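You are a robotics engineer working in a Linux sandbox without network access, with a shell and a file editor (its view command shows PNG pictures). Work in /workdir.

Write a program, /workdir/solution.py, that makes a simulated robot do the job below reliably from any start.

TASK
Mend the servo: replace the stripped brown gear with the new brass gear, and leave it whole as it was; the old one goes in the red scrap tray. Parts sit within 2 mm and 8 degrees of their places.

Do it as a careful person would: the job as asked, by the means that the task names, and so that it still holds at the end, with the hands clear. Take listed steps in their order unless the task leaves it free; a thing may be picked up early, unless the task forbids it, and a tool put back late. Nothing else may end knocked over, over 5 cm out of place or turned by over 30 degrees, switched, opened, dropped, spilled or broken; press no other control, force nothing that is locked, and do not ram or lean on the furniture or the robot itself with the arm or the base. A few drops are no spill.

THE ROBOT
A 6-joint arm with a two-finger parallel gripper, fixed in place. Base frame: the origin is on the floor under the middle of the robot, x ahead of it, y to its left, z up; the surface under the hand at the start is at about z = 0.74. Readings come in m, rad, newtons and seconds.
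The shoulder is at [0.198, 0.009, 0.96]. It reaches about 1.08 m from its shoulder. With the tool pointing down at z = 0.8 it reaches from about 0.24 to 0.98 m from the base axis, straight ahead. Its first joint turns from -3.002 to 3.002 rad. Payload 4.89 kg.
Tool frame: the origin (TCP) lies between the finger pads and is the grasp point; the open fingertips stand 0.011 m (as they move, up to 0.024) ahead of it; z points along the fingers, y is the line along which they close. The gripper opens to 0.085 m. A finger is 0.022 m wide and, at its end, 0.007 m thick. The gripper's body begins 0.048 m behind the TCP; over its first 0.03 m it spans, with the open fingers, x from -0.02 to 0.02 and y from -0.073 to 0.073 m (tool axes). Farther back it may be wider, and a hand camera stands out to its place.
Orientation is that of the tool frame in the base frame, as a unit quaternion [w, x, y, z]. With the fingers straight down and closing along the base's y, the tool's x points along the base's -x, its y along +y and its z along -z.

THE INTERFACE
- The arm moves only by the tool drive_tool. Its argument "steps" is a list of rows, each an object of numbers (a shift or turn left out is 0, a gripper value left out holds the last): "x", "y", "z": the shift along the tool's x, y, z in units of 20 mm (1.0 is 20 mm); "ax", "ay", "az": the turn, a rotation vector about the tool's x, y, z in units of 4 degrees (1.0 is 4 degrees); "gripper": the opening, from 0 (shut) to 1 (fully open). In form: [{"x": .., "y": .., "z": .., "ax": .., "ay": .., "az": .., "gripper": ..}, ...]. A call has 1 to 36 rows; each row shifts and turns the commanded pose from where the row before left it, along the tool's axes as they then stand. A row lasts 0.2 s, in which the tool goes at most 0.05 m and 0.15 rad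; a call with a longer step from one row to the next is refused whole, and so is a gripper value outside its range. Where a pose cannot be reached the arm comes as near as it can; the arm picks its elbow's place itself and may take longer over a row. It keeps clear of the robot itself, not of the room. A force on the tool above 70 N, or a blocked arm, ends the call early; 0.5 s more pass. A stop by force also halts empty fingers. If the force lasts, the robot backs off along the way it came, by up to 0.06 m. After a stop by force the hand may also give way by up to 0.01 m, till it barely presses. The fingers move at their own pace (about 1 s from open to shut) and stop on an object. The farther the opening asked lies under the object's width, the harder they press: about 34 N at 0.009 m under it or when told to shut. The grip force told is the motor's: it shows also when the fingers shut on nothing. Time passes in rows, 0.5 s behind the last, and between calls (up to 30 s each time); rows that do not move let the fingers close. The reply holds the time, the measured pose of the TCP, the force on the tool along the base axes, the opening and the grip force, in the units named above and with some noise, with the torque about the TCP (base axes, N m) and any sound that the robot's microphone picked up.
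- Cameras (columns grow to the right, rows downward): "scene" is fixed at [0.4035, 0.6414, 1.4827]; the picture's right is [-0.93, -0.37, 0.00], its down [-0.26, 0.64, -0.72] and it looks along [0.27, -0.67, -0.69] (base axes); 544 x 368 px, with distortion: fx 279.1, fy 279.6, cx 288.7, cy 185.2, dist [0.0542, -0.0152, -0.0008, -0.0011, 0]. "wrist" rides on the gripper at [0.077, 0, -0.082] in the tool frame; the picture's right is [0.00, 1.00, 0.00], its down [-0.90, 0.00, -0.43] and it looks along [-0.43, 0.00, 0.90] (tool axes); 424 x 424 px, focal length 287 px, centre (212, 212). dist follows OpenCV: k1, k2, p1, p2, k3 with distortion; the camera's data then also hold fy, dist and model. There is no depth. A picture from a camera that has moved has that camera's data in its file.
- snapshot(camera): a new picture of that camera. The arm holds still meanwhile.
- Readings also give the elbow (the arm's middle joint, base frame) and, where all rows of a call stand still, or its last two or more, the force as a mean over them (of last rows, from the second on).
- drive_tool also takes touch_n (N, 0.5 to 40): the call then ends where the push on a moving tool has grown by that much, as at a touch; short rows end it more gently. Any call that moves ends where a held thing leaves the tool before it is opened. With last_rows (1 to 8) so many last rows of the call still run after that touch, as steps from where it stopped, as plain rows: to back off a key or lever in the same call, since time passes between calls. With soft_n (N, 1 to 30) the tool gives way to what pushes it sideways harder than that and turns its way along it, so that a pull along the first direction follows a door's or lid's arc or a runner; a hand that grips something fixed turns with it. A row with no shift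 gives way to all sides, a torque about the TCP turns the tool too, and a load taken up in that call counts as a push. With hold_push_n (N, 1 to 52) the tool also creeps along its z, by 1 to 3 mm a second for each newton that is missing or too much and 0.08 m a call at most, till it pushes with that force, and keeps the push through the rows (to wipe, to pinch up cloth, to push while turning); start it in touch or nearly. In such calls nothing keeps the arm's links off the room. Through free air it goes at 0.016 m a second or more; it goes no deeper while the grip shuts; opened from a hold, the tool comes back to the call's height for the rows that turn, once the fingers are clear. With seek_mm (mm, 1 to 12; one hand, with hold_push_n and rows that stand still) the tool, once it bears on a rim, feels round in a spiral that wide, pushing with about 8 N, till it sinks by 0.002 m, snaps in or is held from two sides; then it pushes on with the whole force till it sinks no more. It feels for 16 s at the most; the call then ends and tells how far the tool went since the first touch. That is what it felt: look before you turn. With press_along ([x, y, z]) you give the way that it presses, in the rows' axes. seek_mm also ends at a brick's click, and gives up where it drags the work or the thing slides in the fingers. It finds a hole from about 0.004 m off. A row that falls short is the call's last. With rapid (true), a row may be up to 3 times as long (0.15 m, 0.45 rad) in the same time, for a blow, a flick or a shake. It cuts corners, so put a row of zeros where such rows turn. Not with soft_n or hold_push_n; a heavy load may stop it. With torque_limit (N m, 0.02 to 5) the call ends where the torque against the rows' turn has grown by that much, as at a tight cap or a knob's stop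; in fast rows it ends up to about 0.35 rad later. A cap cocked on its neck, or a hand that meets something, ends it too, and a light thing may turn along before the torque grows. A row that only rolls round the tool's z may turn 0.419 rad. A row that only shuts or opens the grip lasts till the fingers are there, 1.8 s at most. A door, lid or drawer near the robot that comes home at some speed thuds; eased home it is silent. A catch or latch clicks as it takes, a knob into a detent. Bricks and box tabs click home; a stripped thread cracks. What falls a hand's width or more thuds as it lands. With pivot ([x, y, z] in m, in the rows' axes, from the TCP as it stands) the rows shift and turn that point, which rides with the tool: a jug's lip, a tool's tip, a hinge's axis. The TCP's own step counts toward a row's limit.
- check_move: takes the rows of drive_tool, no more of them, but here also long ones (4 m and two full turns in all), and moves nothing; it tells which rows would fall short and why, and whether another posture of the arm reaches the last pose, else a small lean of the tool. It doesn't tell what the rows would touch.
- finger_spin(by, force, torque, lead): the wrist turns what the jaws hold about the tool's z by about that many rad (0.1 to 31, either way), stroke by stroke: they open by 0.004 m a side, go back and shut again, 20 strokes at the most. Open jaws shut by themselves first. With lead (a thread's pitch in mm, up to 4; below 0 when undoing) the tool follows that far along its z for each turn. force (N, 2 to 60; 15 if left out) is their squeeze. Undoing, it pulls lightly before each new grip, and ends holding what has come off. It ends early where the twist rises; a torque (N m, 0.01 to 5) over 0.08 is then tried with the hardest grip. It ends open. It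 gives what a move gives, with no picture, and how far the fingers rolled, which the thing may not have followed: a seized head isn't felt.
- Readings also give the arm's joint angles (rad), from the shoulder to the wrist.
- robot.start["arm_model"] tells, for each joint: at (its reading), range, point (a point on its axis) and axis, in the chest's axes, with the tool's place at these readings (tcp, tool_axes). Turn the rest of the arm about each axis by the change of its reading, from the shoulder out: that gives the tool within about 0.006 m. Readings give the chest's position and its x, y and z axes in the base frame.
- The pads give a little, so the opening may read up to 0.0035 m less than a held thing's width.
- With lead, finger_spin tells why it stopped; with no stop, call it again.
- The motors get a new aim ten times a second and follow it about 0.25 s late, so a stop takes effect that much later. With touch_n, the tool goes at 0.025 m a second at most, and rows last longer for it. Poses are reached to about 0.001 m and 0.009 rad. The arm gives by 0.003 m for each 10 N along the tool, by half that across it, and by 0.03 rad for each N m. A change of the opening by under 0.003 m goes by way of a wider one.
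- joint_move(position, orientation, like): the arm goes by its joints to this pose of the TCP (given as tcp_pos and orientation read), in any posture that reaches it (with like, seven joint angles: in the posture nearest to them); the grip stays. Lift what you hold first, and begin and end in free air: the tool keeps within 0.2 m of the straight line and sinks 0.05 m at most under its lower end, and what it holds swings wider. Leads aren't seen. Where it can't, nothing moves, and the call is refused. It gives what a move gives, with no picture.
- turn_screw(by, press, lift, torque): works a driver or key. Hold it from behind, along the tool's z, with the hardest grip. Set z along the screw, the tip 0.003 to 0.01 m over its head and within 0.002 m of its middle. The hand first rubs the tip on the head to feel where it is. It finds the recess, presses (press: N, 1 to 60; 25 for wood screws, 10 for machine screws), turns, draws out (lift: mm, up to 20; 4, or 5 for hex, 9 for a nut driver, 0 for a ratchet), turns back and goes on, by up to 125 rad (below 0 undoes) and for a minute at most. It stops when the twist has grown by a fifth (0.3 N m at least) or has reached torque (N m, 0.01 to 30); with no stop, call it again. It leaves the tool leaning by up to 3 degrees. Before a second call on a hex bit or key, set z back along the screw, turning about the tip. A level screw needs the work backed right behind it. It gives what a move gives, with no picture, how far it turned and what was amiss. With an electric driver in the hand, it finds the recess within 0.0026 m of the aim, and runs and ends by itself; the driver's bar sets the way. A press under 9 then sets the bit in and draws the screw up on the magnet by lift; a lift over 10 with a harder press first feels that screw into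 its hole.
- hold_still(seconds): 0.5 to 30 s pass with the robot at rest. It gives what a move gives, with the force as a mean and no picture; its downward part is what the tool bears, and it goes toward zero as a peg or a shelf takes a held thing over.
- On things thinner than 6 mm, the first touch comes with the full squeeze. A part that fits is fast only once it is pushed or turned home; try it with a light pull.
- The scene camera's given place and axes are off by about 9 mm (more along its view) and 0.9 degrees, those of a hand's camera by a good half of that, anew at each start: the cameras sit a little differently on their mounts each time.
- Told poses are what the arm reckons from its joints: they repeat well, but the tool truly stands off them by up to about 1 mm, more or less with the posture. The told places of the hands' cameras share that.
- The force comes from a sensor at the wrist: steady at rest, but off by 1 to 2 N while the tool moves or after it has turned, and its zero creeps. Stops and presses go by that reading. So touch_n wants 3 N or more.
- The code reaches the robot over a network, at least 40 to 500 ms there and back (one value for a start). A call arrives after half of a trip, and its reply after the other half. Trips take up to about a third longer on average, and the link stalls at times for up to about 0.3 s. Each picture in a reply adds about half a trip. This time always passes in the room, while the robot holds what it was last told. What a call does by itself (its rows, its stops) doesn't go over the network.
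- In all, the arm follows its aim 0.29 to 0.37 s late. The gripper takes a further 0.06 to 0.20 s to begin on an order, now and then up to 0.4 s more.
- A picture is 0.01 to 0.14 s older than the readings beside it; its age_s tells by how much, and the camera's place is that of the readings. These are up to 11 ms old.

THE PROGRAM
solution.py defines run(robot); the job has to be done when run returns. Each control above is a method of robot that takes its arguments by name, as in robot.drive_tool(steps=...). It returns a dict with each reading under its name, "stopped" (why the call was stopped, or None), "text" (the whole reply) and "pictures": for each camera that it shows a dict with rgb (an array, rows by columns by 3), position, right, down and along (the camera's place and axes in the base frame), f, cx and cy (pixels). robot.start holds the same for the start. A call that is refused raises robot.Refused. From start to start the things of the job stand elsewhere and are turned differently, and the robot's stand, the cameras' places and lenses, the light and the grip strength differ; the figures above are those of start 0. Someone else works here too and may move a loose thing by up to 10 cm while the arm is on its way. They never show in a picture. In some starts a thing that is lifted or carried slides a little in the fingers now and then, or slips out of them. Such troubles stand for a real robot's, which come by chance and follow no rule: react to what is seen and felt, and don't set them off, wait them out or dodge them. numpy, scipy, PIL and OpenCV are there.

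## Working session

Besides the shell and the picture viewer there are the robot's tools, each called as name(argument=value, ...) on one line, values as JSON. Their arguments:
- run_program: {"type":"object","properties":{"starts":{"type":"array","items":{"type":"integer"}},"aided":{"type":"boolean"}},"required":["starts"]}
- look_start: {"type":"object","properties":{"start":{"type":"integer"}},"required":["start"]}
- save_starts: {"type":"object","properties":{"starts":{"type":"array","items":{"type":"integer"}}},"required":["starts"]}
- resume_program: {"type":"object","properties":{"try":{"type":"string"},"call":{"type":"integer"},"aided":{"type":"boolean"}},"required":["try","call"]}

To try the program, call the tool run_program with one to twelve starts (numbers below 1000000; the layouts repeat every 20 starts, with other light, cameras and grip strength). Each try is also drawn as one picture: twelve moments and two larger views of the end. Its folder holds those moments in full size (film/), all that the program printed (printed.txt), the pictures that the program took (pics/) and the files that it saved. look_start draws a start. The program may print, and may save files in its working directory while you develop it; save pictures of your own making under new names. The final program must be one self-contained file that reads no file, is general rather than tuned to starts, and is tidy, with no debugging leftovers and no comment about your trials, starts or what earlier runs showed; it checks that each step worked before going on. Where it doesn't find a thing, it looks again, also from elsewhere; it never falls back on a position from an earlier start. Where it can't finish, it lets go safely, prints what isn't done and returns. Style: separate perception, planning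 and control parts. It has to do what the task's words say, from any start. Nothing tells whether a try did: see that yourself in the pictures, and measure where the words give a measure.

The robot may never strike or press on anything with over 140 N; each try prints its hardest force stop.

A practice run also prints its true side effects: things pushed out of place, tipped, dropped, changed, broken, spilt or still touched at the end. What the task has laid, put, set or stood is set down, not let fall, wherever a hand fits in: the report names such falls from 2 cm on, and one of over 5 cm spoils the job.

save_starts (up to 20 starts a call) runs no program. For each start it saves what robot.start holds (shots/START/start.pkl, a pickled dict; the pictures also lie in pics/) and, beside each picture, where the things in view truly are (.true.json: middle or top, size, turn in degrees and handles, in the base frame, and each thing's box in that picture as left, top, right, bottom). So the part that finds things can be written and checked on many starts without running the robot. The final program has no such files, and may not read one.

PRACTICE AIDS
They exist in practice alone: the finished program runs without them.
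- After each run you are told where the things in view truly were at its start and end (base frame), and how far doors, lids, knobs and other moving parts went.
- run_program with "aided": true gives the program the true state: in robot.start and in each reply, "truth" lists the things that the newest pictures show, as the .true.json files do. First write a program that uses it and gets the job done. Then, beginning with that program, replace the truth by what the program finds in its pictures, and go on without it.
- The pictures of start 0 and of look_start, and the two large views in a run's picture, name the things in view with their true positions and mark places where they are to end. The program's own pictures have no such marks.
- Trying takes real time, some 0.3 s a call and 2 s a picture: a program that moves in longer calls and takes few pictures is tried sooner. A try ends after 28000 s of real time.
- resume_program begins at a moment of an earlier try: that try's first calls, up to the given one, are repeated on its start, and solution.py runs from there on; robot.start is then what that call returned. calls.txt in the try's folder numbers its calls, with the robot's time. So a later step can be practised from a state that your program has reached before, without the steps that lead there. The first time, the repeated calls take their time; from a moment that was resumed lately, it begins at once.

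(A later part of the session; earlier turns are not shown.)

```bash
cd /workdir && ls && wc -l src/*.py && cat src/b_things.py
```

```text
dev
pics
runs
shots
solution.py
src
start0
  202 src/a_geometry.py
  169 src/b_things.py
  331 src/c_perception.py
  161 src/d_planning.py
  137 src/e_control.py
  442 src/f_job.py
 1442 total
# ======================================================================================
# The things of the job
# ======================================================================================

NOMINAL_TABLE_Z = 0.74
FULL_OPENING, FINGER_WIDTH = 0.085, 0.022


def fingertip_reach(gap):
    """How far the fingertips stand ahead of the TCP at an opening."""
    return np.interp(gap / MM, [0, 10, 22, 34, 45, 60, 85], [24.2, 24.5, 24.3, 23.5, 22, 19.1, 10.9]) * MM


def hand_shape(gap):
    """Fingers, linkage, body and camera in the tool frame."""
    half, tip = gap / 2 / MM, fingertip_reach(gap) / MM
    solids = [Box((-40, 40), (-45, 45), (-140, -78)), Box((-20, 20), (-73, 73), (-78, -48))]
    for side in (-1, 1):
        solids += [Box((-11.5, 11.5), (side * half, side * (half + 8)), (tip - 18, tip)),
                   Box((-12, 12), (side * half, side * (half + 17)), (tip - 38, tip - 18)),
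                   Box((-20, 20), (side * (half - 2), side * (0.6 * half + 48)), (-48, tip - 38))]
    return Shape(solids)


CAMERA_BODY = Box((40, 105), (-35, 35), (-125, -68))

PLATE_OUTLINE = rectangle(119.9, 83.9, 11.6, BLUE)
VICE_SOLIDS = [Box((-59, 59), (-41, 41), (0, 11.5)), Box((-41, 41), (-31, 31), (0, 30)),
               Box((-43, 43), (-15, 15), (0, 51)), Box((-33, 33), (-16, 16), (0, 52.5)),
               Box((-29, 14), (-12, 12), (54, 62))]
OUTPUT_X, MIDDLE_X = -16.0, 0.9

OPEN_SERVO = Shape(VICE_SOLIDS + [Box((-29, 14), (-12, 12), (54, 67)), Box((-19, 3), (-3, 3), (54, 78))],
                   [PLATE_OUTLINE, rectangle(67.5, 33.5, 53.1, RED, side=TOP_RIM)], 2 * np.pi)
MIDDLE_PIN = Shape([Box((MIDDLE_X - 2.5, MIDDLE_X + 2.5), (-2.5, 2.5), (72, 78))])
CLOSED_SERVO = Shape(VICE_SOLIDS + [Box((-34, 34), (-17, 17), (54, 81))], [PLATE_OUTLINE], np.pi)
SCRAP_TRAY = Shape(walls(116, 96, 29),
                   [rectangle(120, 100, 30, RED, side=TOP_RIM, blur=1.5),
                    rectangle(118, 98, 0, RED, side=BOTTOM_RIM, blur=2)], np.pi)
TRAY_INSIDE = Box((-50, 50), (-40, 40), (-10, 20))
TRAY_FLOOR, WHEEL_HEIGHT = 4 * MM, 10 * MM

BOLT_HOLES = 11.5 * heading(np.arange(8) * 45 * DEG)
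WHEEL = Shape([Cylinder(14, (4.5, 8.8)), Cylinder(6.5, (0.3, 4.5))],
              [circles(0.9, 10, DARK, BOLT_HOLES, share=2),
               circles(15, 9.1, RED, side=TOP_RIM, blur=1), circles(14.5, 3.4, RED, side=BOTTOM_RIM, blur=2)],
              45 * DEG)
WHEEL_BACK = [circles(3.9, 0, DARK, side=BOTTOM, share=0.4),
              circles(15, 9.6, RED, side=TOP_RIM, blur=1.5), circles(15, 4.3, RED, side=BOTTOM_RIM, blur=1.5)]
WHEEL_ON_TOP = toppled(WHEEL, 180, (0, 0, 10), WHEEL_BACK + [circles(0.9, 4, DARK, BOLT_HOLES, side=BOTTOM)], 45 * DEG)
WHEEL_ON_RIM = toppled(WHEEL, 90, (-7, 0, 14.6), WHEEL_BACK + [circles(7, 0, ANY, side=BOTTOM_RIM, blur=1)])

COVER = block(67, 33, 27)
COVER_WITH_HOLE = block(67, 33, 27, circles(4.6, 27.8, DARK, [(OUTPUT_X, 0, 0)], share=0.5))
COVER_ON_TOP = block(33, 67, 27, circles(4.8, 1, ANY, [(0, OUTPUT_X, 0)], blur=1, share=0.7), hollow=True)
COVER_ON_SIDE = block(27, 67, 33)

BACK_HOLE = circles(1.45, 0, ANY, side=BOTTOM, blur=0.3, share=0.7)
OUTPUT_RIMS = [circles(3.8, 23.5, ANY, side=TOP_RIM, blur=1.5),
               circles(11.9, 5.7, ANY, side=TOP_RIM, blur=2), circles(11.9, 0, ANY, side=BOTTOM_RIM, blur=2)]
OUTPUT_GEAR = Shape([Cylinder(11, (0, 5.2)), Cylinder(9, (6, 10.2)), Cylinder(5, (11, 16)), Cylinder(3.6, (16, 23.4))],
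                    [circles(1.0, 23.9, DARK, blur=0.3), *OUTPUT_RIMS])
OUTPUT_GEAR_ON_RIM = toppled(OUTPUT_GEAR, 112.5, (-2.8, 0, 12.9), [BACK_HOLE, *OUTPUT_RIMS])

BEARING_RIMS = [circles(9.2, 4.8, ANY, side=TOP_RIM, blur=1.5), circles(9.2, 0.2, ANY, side=BOTTOM_RIM, blur=1.5)]
BEARING = Shape([Cylinder(8.8, (0.5, 4.2))],
                [circles(8.25, 4.6, NAVY, size=1.2), circles(6.3, 4.4, NOT_NAVY, size=1.2, share=0.5), *BEARING_RIMS])
BEARING_ON_RIM = toppled(BEARING, 90, (-2.5, 0, 9.2), BEARING_RIMS, np.pi)

GEAR = Shape([Cylinder(11, (0, 2.8)), Cylinder(4.5, (2.8, 11.6))],
             [circles(1.45, 11.9, ANY, blur=0.3, share=0.7),
              circles(12.3, 3, ANY, side=TOP_RIM, blur=1.5), circles(12.3, 0.2, ANY, side=BOTTOM_RIM, blur=1.5)])
GEAR_BACK = [BACK_HOLE, circles(12.3, 0, ANY, side=BOTTOM_RIM, blur=1.5),
             circles(12.3, 2.8, ANY, side=TOP_RIM, blur=1.5)]
GEAR_ON_PINION = toppled(GEAR, 180, (0, 0, 12), GEAR_BACK, 0.0)
GEAR_ON_RIM = toppled(GEAR, 130, (0, 0, 11.35), GEAR_BACK)


def blueness(r, g, b):
    return np.log(b / np.maximum(r, g)).clip(0)


def redness(r, g, b):
    return (r - 2 * g + np.minimum(r, b)).clip(0) / (r + g + b)


def yellowness(r, g, b):
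    return 3 * (2 * g - r - b) / (r + g + b)


def darkness(r, g, b):
    return -np.log(r + 0.5 * g)


def greyness(r, g, b):
    return np.log(b) - 1.4 * np.log(r)


@dataclass(eq=False)
class Thing:
    name: str
    shape: Shape
    tint: callable          # the colour measure by which it stands out from what is around it


@dataclass(eq=False)
class Part(Thing):
    seat: tuple             # where its foot belongs on the servo (mm)
    tips: tuple             # where the fingertips go, from its foot (mm)
    width: float            # between the fingers there
    entry: float            # how high over its seat it first meets the servo
    clear: float            # how high over its seat it is free to move sideways
    slack: float            # how far off its seat's height it may appear and still be home
    push: float = 3.5       # the force that takes it home (N)
    grip_turn: float = 0.0  # of the fingers about its axis
    turns: tuple = (0,)     # further turns that give as good a grip when it lies loose (degrees)
    leans: tuple = ()       # of the hand before and after turning it over, if it has tumbled (degrees)
    crosswise: tuple = ()   # tips and width of a grip at right angles to the usual one
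    carry_tip: float = 0.0  # how far it is tipped while it is fetched, so that it lands safely and whole (degrees)


ALL_ROUND = (0, 45, -45, 90, -90, 135, -135, 180)
SERVO = Thing("servo", CLOSED_SERVO, blueness)
TRAY = Thing("scrap tray", SCRAP_TRAY, redness)
RED_WHEEL = Part("wheel", WHEEL, redness, seat=(OUTPUT_X, 0, 84), tips=(0, 0, 1.3), width=29 * MM,
                 entry=7 * MM, clear=7 * MM, slack=1.3 * MM, push=5.5, grip_turn=15 * DEG, turns=ALL_ROUND[:5])
BLACK_COVER = Part("cover", COVER, darkness, seat=(0, 0, 54), tips=(0, 0, 5), width=34 * MM,
                   entry=13 * MM, clear=37 * MM, slack=1.3 * MM, push=5.5)
GREY_GEAR = Part("output gear", OUTPUT_GEAR, greyness, seat=(OUTPUT_X, 0, 67), tips=(0, 0, 12), width=9.6 * MM,
                 entry=11 * MM, clear=11 * MM, slack=3 * MM, turns=ALL_ROUND)
BALL_BEARING = Part("bearing", BEARING, greyness, seat=(OUTPUT_X, 0, 73), tips=(0, 0, 1.3), width=18 * MM,
                    entry=18 * MM, clear=18 * MM, slack=2 * MM, turns=ALL_ROUND)
BROWN_GEAR = Part("brown gear", GEAR, darkness, seat=(MIDDLE_X, 0, 62), tips=(2, 0, 5), width=8.4 * MM,
                  entry=16 * MM, clear=16 * MM, slack=4.5 * MM, turns=ALL_ROUND)
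BRASS_GEAR = replace(BROWN_GEAR, name="brass gear", tint=yellowness)


def lying(shape, tips, width, leans=(), **more):
    turns = (0, 180) if shape.period >= np.pi else ALL_ROUND
    return dict(shape=shape, tips=tips, width=width, leans=leans, grip_turn=0.0, turns=turns, **more)


LIES = {
    WHEEL: [{}, lying(WHEEL_ON_TOP, (-7, 0, 1.3), 29 * MM, (55, -38)),
            lying(WHEEL_ON_RIM, (0, 0, 10), 29 * MM, (45, -30), crosswise=((-2, 0, 8), 10 * MM))],
    COVER: [lying(COVER_WITH_HOLE, (0, 0, 5), 34 * MM),
            lying(COVER_ON_TOP, (0, 0, 8), 68 * MM, (50, -32), crosswise=((0, 0, 5), 34 * MM)),
            lying(COVER_ON_SIDE, (0, 0, 10), 68 * MM, (50, -32), crosswise=((0, 0, 5), 28 * MM))],
    OUTPUT_GEAR: [{}, lying(OUTPUT_GEAR_ON_RIM, (0, 0, 6), 23 * MM, (50, -32), crosswise=((7, 0, 1.3), 26 * MM),
                            carry_tip=-28)],
    BEARING: [{}, lying(BEARING_ON_RIM, (0, 0, 5), 18 * MM, (25, -15), crosswise=((0, 0, 4), 5 * MM))],
    GEAR: [{}, lying(GEAR_ON_PINION, (-5, 0, 5.3), 23 * MM, (45, -25)),
           lying(GEAR_ON_RIM, (-5, 0, 5.3), 23 * MM, (45, -25), crosswise=((2, 0, 2.5), 13 * MM), carry_tip=8)],
}


def lies(part):
    """A part in each way that it may lie after a fall, first on its foot."""
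    return [replace(part, **changes) for changes in LIES[part.shape]]


def holds(lie):
    """Grips by which to fetch a fallen part: the usual one, those across it, and those aslant that swing it round."""
    usual = replace(lie, leans=(0, lie.carry_tip))
    across = [replace(usual, tips=lie.crosswise[0], width=lie.crosswise[1], grip_turn=turn, turns=(0,))
              for turn in (90 * DEG, -90 * DEG) if lie.crosswise]
    return [usual, *across, replace(usual, turns=ALL_ROUND)]
```

```bash
cd /workdir && cat src/a_geometry.py src/c_perception.py
```

```text
"""Mend the servo: swap its stripped gear for the new brass one and close it up again.

Wheel, cover and output gear (with the bearing left on it) are laid on the table, the worn
gear goes into the scrap tray, and the new gear and the other parts are fitted in reverse order.

Sections: geometry, the things of the job, perception, planning, control, the job.
Lengths are in metres, except in the descriptions of shapes, which are in millimetres.
"""
from collections import Counter
from contextlib import suppress
from dataclasses import dataclass, replace
from functools import cached_property
from itertools import cycle

import cv2
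import numpy as np
from scipy.optimize import least_squares
from scipy.spatial.transform import Rotation

# ======================================================================================
# Geometry
# ======================================================================================

MM = 1e-3
DEG = np.pi / 180
UP = np.array([0.0, 0.0, 1.0])


def rotation(vector):
    return Rotation.from_rotvec(vector).as_matrix()


def rotation_vector(matrix):
    return Rotation.from_matrix(matrix).as_rotvec()


def wrap(angle, period=2 * np.pi):
    return (angle + period / 2) % period - period / 2


def heading(angle):
    """Level unit vector(s) at the given angle(s) from the x axis."""
    return np.stack([np.cos(angle), np.sin(angle), np.zeros_like(angle)], -1)


def level_distance(a, b):
    return np.linalg.norm(np.asarray(a)[..., :2] - np.asarray(b)[..., :2], axis=-1)


class Pose:
    """A place p and axes R (as columns)."""

    def __init__(self, p=(0, 0, 0), R=np.eye(3)):
        self.p, self.R = np.array(p, float), np.array(R, float)

    @classmethod
    def upright(cls, p, yaw=0.0):
        return cls(p, rotation(yaw * UP))

    @classmethod
    def downward(cls, p, yaw):
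        """A tool pose with the fingers down and the x axis, the camera's side, at yaw."""
        return cls(p, rotation(yaw * UP) @ np.diag([1.0, -1.0, -1.0]))

    def __matmul__(self, other):
        return Pose(self.outer(other.p), self.R @ other.R)

    def inverse(self):
        return Pose(-self.p @ self.R, self.R.T)

    def outer(self, points):
        return np.asarray(points) @ self.R.T + self.p

    def inner(self, points):
        return (np.asarray(points) - self.p) @ self.R

    def shifted(self, shift):
        return Pose(self.p + shift, self.R)

    def at_height(self, z):
        return Pose([self.p[0], self.p[1], z], self.R)

    def turned(self, vector, about=None):
        about = self.p if about is None else about
        turn = rotation(vector)
        return Pose(about + turn @ (self.p - about), turn @ self.R)

    @property
    def yaw(self):
        return np.arctan2(self.R[1, 0], self.R[0, 0])


class Box:
    def __init__(self, x, y, z):
        self.low, self.high = np.sort(np.array([x, y, z], float)).T * MM

    def distance(self, points):
        """How far points lie outside, negative within."""
        return np.maximum(self.low - points, points - self.high).max(-1)

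    def points(self, spacing=6 * MM):
        axes = [np.linspace(a, b, int((b - a) / spacing) + 2) for a, b in zip(self.low, self.high)]
        return np.stack(np.meshgrid(*axes), -1).reshape(-1, 3)


class Cylinder:
    def __init__(self, radius, z):
        self.radius, self.z = radius * MM, np.array(z) * MM

    def distance(self, points):
        radial = np.hypot(points[..., 0], points[..., 1]) - self.radius
        return np.maximum(radial, np.maximum(self.z[0] - points[..., 2], points[..., 2] - self.z[1]))

    def points(self):
        rim = self.radius * heading(np.arange(0, 360, 15) * DEG)
        return np.concatenate([rim + z * UP for z in self.z])


# Which colour mix is stronger inside an outline than outside it; ANY takes any contrast.
ANY, DARK, RED, BLUE = (0, 0, 0), (-0.8, -0.2, 0), (0.8, -1.6, 0.8), (-0.8, 0, 0.8)
NAVY, NOT_NAVY = (-1.2, 0, 0.7), (1.2, 0, -0.7)
# A mark on the top or bottom face shows when that face does, and a face's rim where it bounds the thing's silhouette.
TOP, BOTTOM, TOP_RIM, BOTTOM_RIM = (1, False), (-1, False), (1, True), (-1, True)


@dataclass
class Outline:
    """Points on an edge of a thing, with their outward directions."""
    points: np.ndarray
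    outward: np.ndarray
    size: float             # half the width of what it bounds
    colour: tuple
    side: tuple = TOP
    blur: float = 0.5       # how sharply it shows, in pixels
    share: float = 1.0      # how much it counts among the thing's outlines


def circles(radius, z, colour, centres=((0, 0, 0),), size=None, **style):
    outward = heading(np.linspace(0, 2 * np.pi, int(8 + 3 * radius) // 2 * 2, endpoint=False))
    points = np.concatenate([centre + radius * outward + z * UP for centre in centres])
    return Outline(points * MM, np.tile(outward, (len(centres), 1)), (size or radius) * MM, colour, **style)


def rectangle(length, width, z, colour, **style):
    points, outward = [], []
    for quarter, (reach, span) in enumerate([(length, width), (width, length)] * 2):
        out, along = heading(quarter * np.pi / 2), heading((quarter + 1) * np.pi / 2)
        for step in np.linspace(-0.44, 0.44, 20):
            points.append(out * reach / 2 + along * span * step + z * UP)
            outward.append(out)
    return Outline(np.array(points) * MM, np.array(outward), width / 2 * MM, colour, **style)


class Shape:
    """A thing's solids and the outlines by which it is seen, placed by `lie`. Its origin is amid its foot."""

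    def __init__(self, solids, outlines=(), period=0.0, lie=Pose()):
        self.solids, self.period, self.lie = solids, period, lie
        if outlines:
            counts = [len(o.points) for o in outlines]
            self.points = lie.outer(np.concatenate([o.points for o in outlines]))
            self.outward = np.concatenate([o.outward for o in outlines]) @ lie.R.T
            self.colour = np.repeat([o.colour for o in outlines], counts, 0).astype(np.float32)
            self.size = np.repeat([o.size for o in outlines], counts)
            self.face, self.is_rim = np.repeat([o.side for o in outlines], counts, 0).T
            self.blur = np.repeat([o.blur for o in outlines], counts)
            self.share = np.repeat([o.share / n for o, n in zip(outlines, counts)], counts)
            self.radius = np.hypot(*self.points.T[:2]).max()
            self.middle = self.points[:, 2].mean() * UP

    def distance(self, points):
        points = self.lie.inner(points)
        return np.min([solid.distance(points) for solid in self.solids], 0)

    def body(self):
        return self.lie.outer(np.concatenate([solid.points() for solid in self.solids]))


def walls(length, width, height):
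    x, y = length / 2, width / 2
    return ([Box((-x, x), (side * y, side * (y - 2)), (0, height)) for side in (-1, 1)]
            + [Box((side * x, side * (x - 2)), (-y, y), (0, height)) for side in (-1, 1)])


def block(length, width, height, mark=None, hollow=False):
    solid = Box((-length / 2, length / 2), (-width / 2, width / 2), (0, height))
    outlines = [rectangle(length + 0.7, width + 0.7, height + 0.5, ANY, side=TOP_RIM),
                rectangle(length + 1.4, width + 1.4, 1, ANY, side=BOTTOM_RIM)] + ([mark] if mark else [])
    return Shape(walls(length, width, height) if hollow else [solid], outlines, 2 * np.pi if mark else np.pi)


def toppled(shape, tilt, foot, outlines, period=2 * np.pi):
    """A shape tilted about its y axis (degrees), with its foot at a place (mm)."""
    return Shape(shape.solids, outlines, period, Pose(np.array(foot) * MM, rotation([0, tilt * DEG, 0])))


def like_turned(pose, shape, yaw):
    """Of the poses in which a shape looks the same, the one whose yaw is nearest to the given one."""
    turn = wrap(yaw - pose.yaw)
    return pose.turned((turn - (wrap(turn, shape.period) if shape.period else 0)) * UP)


# ======================================================================================
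# Perception
# ======================================================================================

FULL_CONTRAST = 0.08    # colour slope per pixel, as a share of the brightness, of a clear edge
WIDEST_SEARCH = 60      # pixels
LEAST_COVERAGE = 0.25   # the share of a shape's outlines that a view has to show
CLEAR_FIT = 0.75        # the score from which a view shows a shape well
GOOD_FIT = 0.65         # the score from which a shape counts as found
FAIR_FIT = 0.55         # the score that is enough where the shape is expected
NEARBY = 0.12           # how far from its last place a thing is still expected
SUNKEN = 2.3 * MM       # a thing that seems to stand so deep in the table does not lie as supposed


class View:
    """A picture with its camera. `mount` corrects the told pose; `hiders` are (shape, pose)."""

    def __init__(self, picture, mount=Pose(), hiders=()):
        self.rgb = np.asarray(picture["rgb"], np.float32)
        self.smooth = cv2.GaussianBlur(self.rgb, (0, 0), 0.7)
        axes = np.array([picture["right"], picture["down"], picture["along"]]).T
        self.told = Pose(picture["position"], rotation(rotation_vector(axes)))
        self.camera = self.told @ mount
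        self.focal = np.array([picture["f"], picture.get("fy", picture["f"])])
        self.centre = np.array([picture["cx"], picture["cy"]]) - 0.5
        self.hiders = list(hiders)
        if picture.get("dist") is not None:
            matrix = np.diag([*self.focal, 1.0])
            matrix[:2, 2] = self.centre
            self.smooth = cv2.undistort(self.smooth, matrix, np.asarray(picture["dist"], float))

    @cached_property
    def slopes(self):
        """Each colour's change per column and row, as a share of the brightness there."""
        soft = cv2.GaussianBlur(self.smooth, (0, 0), 0.6)
        brightness = cv2.blur(soft.mean(2), (7, 7)) + 25
        slopes = np.array(np.gradient(soft, axis=(1, 0))) / brightness[..., None]
        return np.pad(slopes, [(0, 0), (WIDEST_SEARCH,) * 2, (WIDEST_SEARCH,) * 2, (0, 0)])

    def project(self, points, camera=None):
        seen = (camera or self.camera).inner(points)
        return seen[..., :2] / np.maximum(seen[..., 2:], 1 * MM) * self.focal + self.centre

    def rays(self, pixels):
        flat = (np.asarray(pixels, float) - self.centre) / self.focal
        return np.concatenate([flat, np.ones_like(flat[..., :1])], -1) @ self.camera.R.T

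    def on_level(self, pixels, z):
        rays = self.rays(pixels)
        return self.camera.p + rays * (z - self.camera.p[2]) / np.minimum(rays[..., 2:], -1e-3)

    def frames(self, pixels, margin=3):
        size = np.array(self.rgb.shape[1::-1])
        return ((pixels >= margin) & (pixels <= size - 1 - margin)).all(-1)

    def colours(self, pixels):
        grid = pixels.astype(np.float32)
        return cv2.remap(self.smooth, grid[..., 0], grid[..., 1], cv2.INTER_CUBIC,
                         borderMode=cv2.BORDER_REPLICATE)

    def hidden(self, points, more=()):
        """Which points have a solid between them and the camera."""
        rays = self.camera.p - points
        path = points[:, None] + rays[:, None] * np.linspace(0.01, 0.8, 80)[:, None]
        hidden = np.zeros(len(points), bool)
        for hiders, margin in ((self.hiders, 0.8 * MM), (more, 0)):
            for shape, pose in hiders:
                hidden |= shape.distance(pose.inner(path)).min(1) < margin
        return hidden

    def silhouette(self, things):
        mask = np.zeros(self.rgb.shape[:2], np.uint8)
        for shape, pose in things:
            for solid in shape.solids:
                points = (pose @ shape.lie).outer(solid.points())
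                points = points[self.camera.inner(points)[:, 2] > 0.02]
                if len(points) > 2:
                    hull = cv2.convexHull(np.round(self.project(points) * 8).astype(np.int32))
                    cv2.fillConvexPoly(mask, hull, 1, shift=3)
        return mask


class Edges:
    """The outline points of a shape that a view shows, and the picture's edges near them."""

    def __init__(self, view, shape, pose):
        points, outward = pose.outer(shape.points), shape.outward @ pose.R.T
        rays = view.camera.p - points
        distance = np.linalg.norm(rays, axis=1) + 1e-9
        facing = shape.face * (rays @ (pose @ shape.lie).R[:, 2]) / distance
        expected = np.where(shape.is_rim, -facing * (rays * outward).sum(1), facing) >= 0
        resolved = (shape.size * np.where(shape.is_rim, 1, facing) * view.focal[0] / distance - 0.4).clip(0.1, 1)
        share = shape.share * resolved
        shown = expected & view.frames(view.project(points)) & ~view.hidden(points, [(shape, pose)])
        self.view, self.shape, self.shown = view, shape, shown
        self.points, self.share, self.colour = shape.points[shown], share[shown], shape.colour[shown]
        self.coverage = self.share.sum() / share[expected].sum() if shown.any() else 0.0
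        self.place(pose)

    def place(self, pose):
        outward = self.shape.outward[self.shown] * 0.1 * MM
        self.pixels = self.view.project(pose.outer(self.points))
        along = self.view.project(pose.outer(self.points + np.cross(self.shape.lie.R[:, 2], outward))) - self.pixels
        away = self.view.project(pose.outer(self.points + outward)) - self.pixels
        normals = along[:, ::-1] * [1, -1] / np.linalg.norm(along, axis=1, keepdims=True)
        self.normals = normals * np.sign((normals * away).sum(1, keepdims=True))

    def best_shift(self, reach):
        """The score and the shift, within reach pixels, at which the outlines lie best."""
        span = 2 * reach + 1
        scores = np.zeros((span, span), np.float32)
        corners = np.round(self.pixels).astype(int) + WIDEST_SEARCH - reach
        for (column, row), (du, dv), colour, share in zip(corners, self.normals.tolist(), self.colour, self.share):
            across, down = self.view.slopes[:, row:row + span, column:column + span]
            inward = cv2.addWeighted(across, -du, down, -dv, 0)
            if colour.any():
                contrast = cv2.transform(inward, colour[None]).clip(0)
            else:
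                contrast = 0.6 * np.sqrt(cv2.transform(inward * inward, np.ones((1, 3))))
            scores += float(share) * contrast / (contrast + FULL_CONTRAST)
        _, score, _, place = cv2.minMaxLoc(scores)
        return score / self.share.sum(), np.array(place) - reach

    def match(self, reach):
        """Find each point's edge within reach pixels across the outline."""
        steps = np.arange(-reach - 1, reach + 1.01, 0.5)
        profile = self.view.colours(self.pixels[:, None] + self.normals[:, None] * steps[:, None])
        brightness = profile.mean((1, 2))[:, None] + 25
        inward, colour = profile[:, :-2] - profile[:, 2:], self.colour[:, None]
        contrast = np.where(colour.any(-1), (inward * colour).sum(-1), 0.6 * np.linalg.norm(inward, axis=-1))
        contrast /= brightness
        nearness = np.exp(-0.5 * (steps[2:-2] / reach) ** 2)
        peak = (contrast[:, 1:-1] * nearness).argmax(1) + 1
        before, top, after = (contrast[np.arange(len(peak)), peak + k] for k in (-1, 0, 1))
        between = 0.5 * (after - before) / np.maximum(2 * top - before - after, 1e-6)
        self.offsets = steps[peak + 1] + 0.5 * between.clip(-1, 1)
        self.targets = self.pixels + self.normals * self.offsets[:, None]
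        self.strength = (top / FULL_CONTRAST).clip(0, 1)

    def misfit(self, pose, camera=None):
        across = ((self.view.project(pose.outer(self.points), camera) - self.targets) * self.normals).sum(1)
        return across * self.strength / self.shape.blur[self.shown]

    def score(self):
        """The share of the shown outlines that lie on clear edges."""
        near = np.exp(-0.5 * (self.offsets / (0.7 + 0.5 * self.shape.blur[self.shown])) ** 2)
        return float(self.share @ (self.strength * near) / self.share.sum())


def search(view, shape, guess, reach, turns=(0.0,)):
    """The pose near guess, shifted on its level and turned by one of turns, that lies best."""
    middle = guess.outer(shape.middle)
    pixels = min(int(reach * view.focal[0] / np.linalg.norm(middle - view.camera.p)) + 1, WIDEST_SEARCH)
    best_score, best = 0, guess
    for turn in turns:
        pose = guess.turned(turn * UP)
        edges = Edges(view, shape, pose)
        if edges.coverage < LEAST_COVERAGE:
            continue
        score, shift = edges.best_shift(pixels)
        if score > best_score:
            best_score, best = score, pose.shifted(view.on_level(view.project(middle) + shift, middle[2]) - middle)
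    return best


def refine(views, shape, guess, shift, turn, frame=None):
    """Fit a shape's pose to the edges in views; returns the pose and a score from 0 to 1.

    shift (mm) and turn (degrees) tell how far it may be off guess, along and about the axes of frame.
    """
    frame = frame or Pose(guess.p)
    spread = np.concatenate([np.array(shift) * MM, np.array(turn) * DEG])

    def posed(x):
        return guess.turned(frame.R @ (x * spread)[3:], frame.p).shifted(frame.R @ (x * spread)[:3])

    def misfit(x):
        pose = posed(x)
        errors = np.concatenate([e.misfit(pose) for e in edges])
        return np.concatenate([0.5 * errors / (1 + errors ** 2 / 4) ** 0.4, x])

    edges = [Edges(view, shape, guess) for view in views]
    if min(e.coverage for e in edges) < LEAST_COVERAGE:
        return guess, 0.0
    x = np.zeros(6)
    for reach in (3, 2, 2, 2):
        for e in edges:
            e.match(reach)
        x = least_squares(misfit, x, method="lm", max_nfev=60).x
        for e in edges:
            e.place(posed(x))
    for e in edges:
        e.match(2)
    return posed(x), min(e.score() for e in edges)


def calibrate(views, things):
    """Find how the hand camera truly sits, from views of upright things, given as (shape, pose).

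    Returns the mount's correction, the things' poses and each view's score for each thing.
    """
    def unpack(x):
        poses = [pose.shifted([dx, dy, 0]).turned(turn * UP)
                 for (_, pose), (dx, dy, turn) in zip(things, x[6:].reshape(-1, 3))]
        return Pose(x[:3], rotation(x[3:6])), poses

    def misfit(x):
        mount, poses = unpack(x)
        errors = [e.misfit(poses[k], e.view.told @ mount) for k, e in matches]
        return np.concatenate(errors + [x[:3] / (10 * MM), x[3:6] / DEG])

    x = np.zeros(6 + 3 * len(things))
    for reach in (25 * MM, 3 * MM):
        mount, poses = unpack(x)
        matches, scores = [], np.zeros((len(views), len(things)))
        for n, view in enumerate(views):
            view.camera = view.told @ mount
            for k, (shape, _) in enumerate(things):
                pose = search(view, shape, poses[k], reach)
                pose, scores[n, k] = refine([view], shape, pose, (8, 8, 8), (0.5, 0.5, 4))
                if scores[n, k] > 0.5:
                    matches.append((k, Edges(view, shape, pose)))
                    matches[-1][1].match(2)
        x = least_squares(misfit, x, x_scale=MM, loss="soft_l1").x
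    return *unpack(x), scores


def patches(view, thing, z):
    """Places on the level z where something of a thing's size and tint stands out, the clearest first."""
    size = thing.shape.radius * view.focal[0] / (1.15 * (view.camera.p[2] - z))
    tint = thing.tint(*cv2.split(view.smooth.clip(0) + 15))
    tint = (tint - np.median(tint)).clip(0)
    shown = 1 - cv2.dilate(view.silhouette(view.hiders), np.ones((5, 5))).astype(np.float32)
    near, wide = (cv2.GaussianBlur(tint * shown, (0, 0), sigma) / (cv2.GaussianBlur(shown, (0, 0), sigma) + 1e-4)
                  for sigma in (0.5 * size, 1.3 * size))
    contrast = (near - wide) * shown
    window = np.ones((2 * int(size) + 1,) * 2)
    rows, columns = np.nonzero((contrast == cv2.dilate(contrast, window)) & (contrast > 0.005))
    order = np.argsort(-contrast[rows, columns])
    return view.on_level(np.c_[columns, rows][order], z + thing.shape.middle[2]) - thing.shape.middle


def recognise(view, shape, guess, reach, swing=0.0, depth=0.0):
    """The upright pose that fits the view best, and its score.

    It may be off guess by reach on its level, by swing in its turn and by depth in its height.
    """
    swing = min(swing, shape.period / 2)
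    turns = np.linspace(-swing, swing, 2 * round(swing / (6 * DEG)) + 1)
    shift, turn = np.array([3, 3, 0]) + depth / MM, (0, 0, 4 if shape.period else 0)
    pose, score = max((refine([view], shape, start, shift, turn)
                       for start in (search(view, shape, guess, reach, turns), guess)), key=lambda fit: fit[1])
    return like_turned(pose, shape, guess.yaw), score


def triangulate(views, shape, first):
    """Find in the second view what the first shows at the pose first; returns its pose in both and its score."""
    second, _ = recognise(views[1], shape, first, 8 * MM, 24 * DEG)
    across = []
    for view, pose in zip(views, (first, second)):
        ray = pose.outer(shape.middle) - view.camera.p
        across.append(np.eye(3) - np.outer(ray, ray) / (ray @ ray))
    middle = np.linalg.pinv(sum(across)) @ sum(a @ view.camera.p for a, view in zip(across, views))
    return refine(views, shape, Pose(middle - shape.middle, second.R), (2, 2, 2), (0, 0, 3 if shape.period else 0))


def held_pose(view, shape, grip, tool):
    """A held part's pose in the tool frame, seen near grip, where it should be; None if it has slid from there."""
    expected = tool @ grip
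    pose, score = recognise(view, shape, expected, 5 * MM, 24 * DEG, 1 * MM)
    if score < FAIR_FIT or np.linalg.norm(pose.p - expected.p) > 1.8 * MM:
        return None
    expected = expected.turned(wrap(pose.yaw - expected.yaw) * UP)
    pose, _ = refine([view], shape, expected, (0.4, 0.4, 0.8), (0, 0, 2 if shape.period else 0))
    return tool.inverse() @ pose


def best_lie(views, ways, guess, table_z):
    """The way to lie in which a part near guess fits two views and the table's level best, its pose and its score."""
    def merit(fit):
        height = (fit[1].p[2] - table_z) / MM
        return fit[2] - max(-0.05 * height, 0.02 * height)

    fits = [(lie, *triangulate(pair, lie.shape, recognise(pair[0], lie.shape, guess, 15 * MM, np.pi, 4 * MM)[0]))
            for lie in ways for pair in (views, views[::-1])]
    return max(fits, key=merit)


def is_convincing(pose, score, before):
    return score > (FAIR_FIT if before and level_distance(pose.p, before.p) < NEARBY else GOOD_FIT)


def sightings(view, thing, shapes, z, depth, before):
    """Yield in which of its shapes and where a thing seems to stand, about at the level z, the likeliest first.

    If it stood somewhere before, go outward from there ring by ring, since far clutter may stand out more.
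    """
    places = patches(view, thing, z)
    rings = np.digitize(level_distance(places, before.p), [NEARBY, 2 * NEARBY]) if before else np.zeros(len(places))
    for ring in np.unique(rings):
        fits = [(shape, *recognise(view, shape, Pose.upright(place), 0.8 * shape.radius, np.pi, depth))
                for place in places[rings == ring][:4] for shape in shapes]
        fits.sort(key=lambda fit: -fit[2])
        yield from ((shape, pose) for shape, pose, score in fits if is_convincing(pose, score, before))


def is_flat_around(views, place, radius):
    """Whether two views agree on a ring of the table about a place, as they do unless something unknown rises there."""
    places = place + heading(np.arange(0, 360, 3) * DEG) * (radius + np.arange(8, 42, 2) * MM)[:, None, None]
    shown, logs = np.ones(places.shape[:2], np.uint8), []
    for view in views:
        pixels = view.project(places)
        shown &= view.frames(pixels) & ~view.hidden(places.reshape(-1, 3)).reshape(shown.shape)
        logs.append(np.log(view.colours(pixels).clip(0).mean(-1) + 15))
    change = cv2.blur(logs[0] - logs[1], (3, 3))[cv2.erode(shown, np.ones((3, 3))) > 0]
    return len(change) > 0 and np.mean(np.abs(change - np.median(change)) > 0.3) < 0.045


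def bare_table(view, centre, reach=0.3, cell=2.5 * MM):
    """Places on the table around centre, and how far the table is seen to be bare around each."""
    steps = np.arange(-reach, reach, cell)
    places = centre + np.stack(np.meshgrid(steps, steps, [0.0]), -1)[:, :, 0]
    pixels = view.project(places)
    logs = np.log(cv2.blur(view.colours(pixels), (3, 3)).clip(0) + 15)
    shown = view.frames(pixels)
    logs -= np.median(logs[shown & (level_distance(places, centre) < reach / 2)], 0)
    bare = shown & (np.ptp(logs, axis=-1) < 0.2) & (np.abs(logs.mean(-1)) < 0.7)
    room = cv2.distanceTransform(np.pad(bare, 1).astype(np.uint8), cv2.DIST_L2, 5)[1:-1, 1:-1] * cell
    return places[::4, ::4].reshape(-1, 3), room[::4, ::4].ravel()
```

```bash
cd /workdir && cat src/d_planning.py src/e_control.py
```

```text
# ======================================================================================
# Planning
# ======================================================================================

CARRY_HEIGHT = 0.145        # of the TCP over the table: a held part clears the servo
OVERVIEW_HEIGHT = 0.34      # the hand clears all that stands on the table
HOVER = 35 * MM             # how high over a grasp the hand stops to look
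FINGER_ROOM = 12 * MM       # how much wider than a part the fingers open
PAD_REACH = 7 * MM          # how far beside their middle the pads still hold a part
TIP_ROOM = 1.2 * MM         # how high the fingertips stay over what a part stands on
LEAN_ROOM = 0.11            # how far around a part the table should be bare for the hand to lean
WRIST_RANGE = 155 * DEG     # how far the camera's side may turn away from the robot
NUDGES = [np.zeros(3), *MM * heading(np.array([0, 180, 90, 270]) * DEG)]    # of the aim, for each try at a seat


class Bench:
    """What is known of the things on the table."""

    def __init__(self):
        self.table_z = NOMINAL_TABLE_Z
        self.poses = {}         # of what stands by itself
        self.astray = set()     # parts that have fallen or were moved, somewhere around their poses
        self.seated = {RED_WHEEL, BLACK_COVER, GREY_GEAR, BROWN_GEAR}

    def seat(self, part):
        return self.poses[SERVO] @ Pose(np.array(part.seat) * MM)

    def pose(self, thing):
        return self.seat(thing) if thing in self.seated else self.poses[thing]

    def solids(self, but=()):
        known = [*self.poses, *self.seated] if SERVO in self.poses else []
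        return [(OPEN_SERVO if thing is SERVO else thing.shape, self.pose(thing))
                for thing in known if thing not in (*but, *self.astray)]


def homeward(place):
    """The yaw at a place that points to the robot."""
    return np.arctan2(-place[1], -place[0])


def wrist_swing(tool):
    return wrap(tool.yaw - homeward(tool.p))


def unwound(tool):
    """The tool pose, turned back as far as the wrist's range needs."""
    return tool.turned((np.clip(wrist_swing(tool), -WRIST_RANGE, WRIST_RANGE) - wrist_swing(tool)) * UP)


def is_taken(place, solids):
    return any(shape.distance(pose.inner(place + 5 * MM * UP)) < 5 * MM for shape, pose in solids)


def within_reach(place):
    return 0.34 < np.hypot(place[0], place[1]) < 0.95


def in_range(tool):
    """The tool pose, taken toward the robot or away from its body as far as the arm needs at that height."""
    radius = np.hypot(*tool.p[:2])
    near, far = (np.interp(tool.p[2], [0.8, 0.9, 1.1], limits) for limits in ([0.33, 0.33, 0.45], [0.96, 0.94, 0.85]))
    return tool.shifted((radius - np.clip(radius, near, far)) * heading(homeward(tool.p)))


def lookouts(centre):
    """Places to look from for a thing that should be near centre."""
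    frame = Pose.upright(centre, homeward(centre))
    places = [frame.outer([near, side, 0]) for near, side in
              [(0, 0), (0, 0.2), (0, -0.2), (0.15, 0), (-0.1, 0.1), (-0.1, -0.1), (0.12, 0.35), (0.12, -0.35)]]
    return [place for place in places if within_reach(place)]


def sweep(start):
    """Places to look from on an arc about the robot, beginning at the hand."""
    return [-0.6 * heading(homeward(start) + turn * DEG) for turn in (0, -25, 25, -50, 50)]


def calibration_poses(wheel, table_z):
    """Tool poses that show the servo from several sides and in several parts of the picture."""
    stations = [(70, 0, 0, 130), (35, -40, 40, 130), (0, 0, 0, 210), (0, -50, 0, 130),
                (-35, -40, -40, 130), (-70, 0, 0, 130)]
    return [Pose.downward([*wheel[:2], table_z], homeward(wheel) + turn * DEG) @ Pose(np.array([x, y, -z]) * MM)
            for turn, x, y, z in stations]


def tipped(part, pose, lean):
    """A part's pose after a turn (degrees) about its middle and about the line along which the fingers close."""
    return pose.turned(lean * DEG * pose.R[:, 1], pose.outer(part.shape.middle))


def tipped_over(part, pose):
    """A part's pose after the hand has changed its lean, with its lowest point as high as before."""
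    after = tipped(part, pose, part.leans[1] - part.leans[0])
    return after.shifted((pose.p[2] - after.outer(part.shape.body())[:, 2].min()) * UP)


def grasp_pose(part, pose, lean=0.0):
    """The tool pose that grips a part standing at pose."""
    tips = tipped(part, pose, lean) @ Pose.downward(np.array(part.tips) * MM, np.pi + part.grip_turn)
    lowest = pose.p[2] + TIP_ROOM + FINGER_WIDTH / 2 * abs(np.sin(lean * DEG))
    return tips.at_height(max(tips.p[2], lowest)) @ Pose(-fingertip_reach(part.width) * UP)


def is_handy(part, pose):
    """Whether the wrist turns far enough to grip a part at pose."""
    return abs(wrist_swing(grasp_pose(part, pose))) < WRIST_RANGE


def clearance(part, pose, solids, lean=0.0):
    """How far the open hand stays from solids when it is about to grip a part at pose."""
    hand = Shape(hand_shape(part.width + FINGER_ROOM).solids + [CAMERA_BODY])
    tool = grasp_pose(part, pose, lean)
    return min((hand.distance(tool.inner(at.outer(shape.body()))).min() for shape, at in solids), default=np.inf)


def hover_pose(part, pose, solids=()):
    """The tool pose over a grasp, raised until the hand is clear of solids."""
    pose = pose.shifted(HOVER * UP)
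    while clearance(part, pose, solids) < 8 * MM:
        pose = pose.shifted(10 * MM * UP)
    return grasp_pose(part, pose)


def grasp_offsets(part, pose, solids):
    """Turns of the hand about a part and slides along the pads that grip it too, the clearest and smallest first."""
    def cost(offset):
        lack = max(8 - clearance(part, pose @ offset, solids) / MM, 0)
        return 0.5 * lack ** 2 + np.linalg.norm(offset.p) / MM + offset.yaw ** 2

    slides = np.linspace(0, PAD_REACH - heading(part.grip_turn) @ part.tips * MM, 3)
    offsets = [Pose.upright(slide * heading(turn * DEG + part.grip_turn), turn * DEG)
               for slide in slides for turn in part.turns]
    return sorted([offset for offset in offsets if is_handy(part, pose @ offset)] or offsets, key=cost)


def roomiest_hold(lie, pose, solids):
    """The first hold on a part that leaves the fingers room beside solids, else the one that comes nearest."""
    def room(hold):
        return min(clearance(hold, pose @ grasp_offsets(hold, pose, solids)[0], solids), 3 * MM)

    return max(holds(lie), key=room)


def parking_pose(part, bench, places, room):
    """Where to lay a part: on bare table on the robot's side of the servo, as near as the hand allows."""
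    servo = bench.poses[SERVO]
    away = level_distance(places, servo.p)
    fit = (room > max(part.shape.radius + 20 * MM, 45 * MM)) & (away > 0.1)
    fit &= (places - servo.p) @ heading(homeward(servo.p)) > 0.4 * away
    for pose in bench.poses.values():
        fit &= level_distance(places, pose.p) > 75 * MM
    cost = away + (5 * (LEAN_ROOM - room).clip(0) if part.leans else 0)
    for place in places[fit][np.argsort(cost[fit])]:
        pose = Pose.upright(place, homeward(place) - np.pi / 2 if part.leans else servo.yaw)
        gaps = (clearance(part, pose, bench.solids(), lean) for lean in (0, *part.leans))
        if within_reach(place) and min(gaps) > 20 * MM:
            return pose
    return None


# ======================================================================================
# Control
# ======================================================================================

ROW_SHIFT, ROW_TURN, MOST_ROWS = 20 * MM, 4 * DEG, 36


class Unfinished(Exception):
    """A step cannot be done."""


class Slipped(Exception):
    """The held part has left the fingers."""


def path_rows(start, goal, step):
    """Rows along the straight line from start to goal, turning the way that the wrist can."""
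    turn = (wrist_swing(goal) - wrist_swing(start) + wrap(homeward(goal.p) - homeward(start.p))) * UP
    lean = rotation_vector(goal.R @ start.turned(turn).R.T)
    shift = goal.p - start.p
    count = int(max(np.linalg.norm(shift) / step, np.linalg.norm(turn + lean) / 0.12)) + 1
    poses = [start.turned(t * turn).turned(t * lean).shifted(t * shift) for t in np.linspace(0, 1, count + 1)]
    changes = [a.inverse() @ b for a, b in zip(poses, poses[1:])]
    return [dict(zip(("x", "y", "z", "ax", "ay", "az"),
                     np.r_[change.p / ROW_SHIFT, rotation_vector(change.R) / ROW_TURN].tolist()))
            for change in changes]


class Arm:
    """Moves the tool. Rows shift the commanded pose, so that pose is kept track of as `aim`."""

    def __init__(self, robot):
        self.robot, self.reading = robot, robot.start
        self.aim = self.pose
        self.holding, self.snapped = False, False

    @property
    def pose(self):
        w, x, y, z = self.reading["orientation"]
        return Pose(self.reading["tcp_pos"], Rotation.from_quat([x, y, z, w]).as_matrix())

    @property
    def gap(self):
        return self.reading["finger_gap"]

    @property
    def hand(self):
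        return hand_shape(self.gap), self.pose

    @property
    def load(self):
        return self.reading.get("mean force", self.reading["ft_force"])[2]

    def drive(self, rows, goal, **options):
        """Run rows that lead to goal; returns whether they ran to their end."""
        for first in range(0, len(rows), MOST_ROWS):
            self.reading = self.robot.drive_tool(steps=rows[first:first + MOST_ROWS], **options)
            self.snapped |= "snap" in str(self.reading.get("heard"))
            slipped = self.holding and (self.gap < 2 * MM or "left the tool" in str(self.reading["stopped"]))
            if slipped or self.reading["stopped"]:
                break
        self.aim = goal.at_height(self.pose.p[2]) if self.reading["stopped"] else goal
        off = self.aim.inverse() @ self.pose
        if np.linalg.norm(off.p) > 6 * MM or np.linalg.norm(rotation_vector(off.R)) > 2 * DEG:
            self.aim = self.pose
        if slipped:
            self.holding = False
            raise Slipped
        return self.aim is goal

    def move(self, *way, step=35 * MM, rest=2, **options):
        rows = [row for start, goal in zip((self.aim, *way), way) for row in path_rows(start, goal, step)]
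        return self.drive(rows + [{}] * rest, way[-1], **options)

    def rise(self, by, step=15 * MM, rest=0):
        return self.move(self.aim.shifted(by * UP), step=step, rest=rest)

    def travel(self, goal, over):
        """Go to goal, crossing no lower than the height over; returns whether the arm reaches that far."""
        height = max(over, goal.p[2], self.aim.p[2])
        above = in_range(goal.at_height(height))
        if self.aim.p[2] < height - 3 * MM:
            self.move(in_range(self.aim.at_height(height)), step=25 * MM, rest=0)
        arrived = self.move(above, above, goal)
        if self.reading["stopped"]:
            raise Unfinished("the arm was stopped on its way")
        return arrived

    def trim(self, tolerance):
        """The tool stops up to a millimetre off its aim, differently each time: come in anew till it is near."""
        goal = self.aim
        for attempt in range(10):
            error = self.pose.p - goal.p
            if np.hypot(*error[:2]) < tolerance * (1 + 0.15 * attempt) and abs(error[2]) < 0.7 * MM:
                return
            self.aim = goal.shifted(0.35 * error)
            self.move(goal.shifted(5 * MM * UP).turned(2 * DEG * UP), goal)

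    def lower(self, z):
        """Come straight down to the height z; returns False if something is in the way."""
        return self.move(self.aim.at_height(z), step=4 * MM, touch_n=4)

    def press(self, lowest, force):
        """Go down till something bears the force, ease off and return that height; None if nothing does.

        The force reading is off after a fast move, so the tool should have come down slowly.
        """
        free, height, sinking = self.load, self.pose.p[2], True
        for _ in range(30):
            if sinking and self.load - free < 1 and self.aim.p[2] > lowest + MM:
                self.move(self.aim.at_height(lowest), step=0.8 * MM, rest=0, touch_n=3)
            self.rise(-MM, rest=2)
            height, sinking = self.pose.p[2], self.pose.p[2] < height - 0.5 * MM
            if self.load - free > force:
                self.move(self.aim.at_height(height), rest=0)
                return height
            if height < lowest:
                break
        return None

    def seek(self, force):
        """Feel round for a way down from where the tool bears; returns the height at which it ends."""
        self.drive([{}] * 3, self.aim, hold_push_n=force, seek_mm=2)
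        self.aim = self.pose
        return self.aim.p[2]

    def open(self, gap):
        self.holding = False
        self.drive([{"gripper": min(gap / FULL_OPENING, 1.0)}, {}], self.aim)

    def grip(self, width):
        """Shut the fingers; returns whether they hold something of that width."""
        self.drive([{"gripper": 0.0}, {}, {}], self.aim)
        self.holding = abs(self.gap - width) < 2.5 * MM
        return self.holding
```

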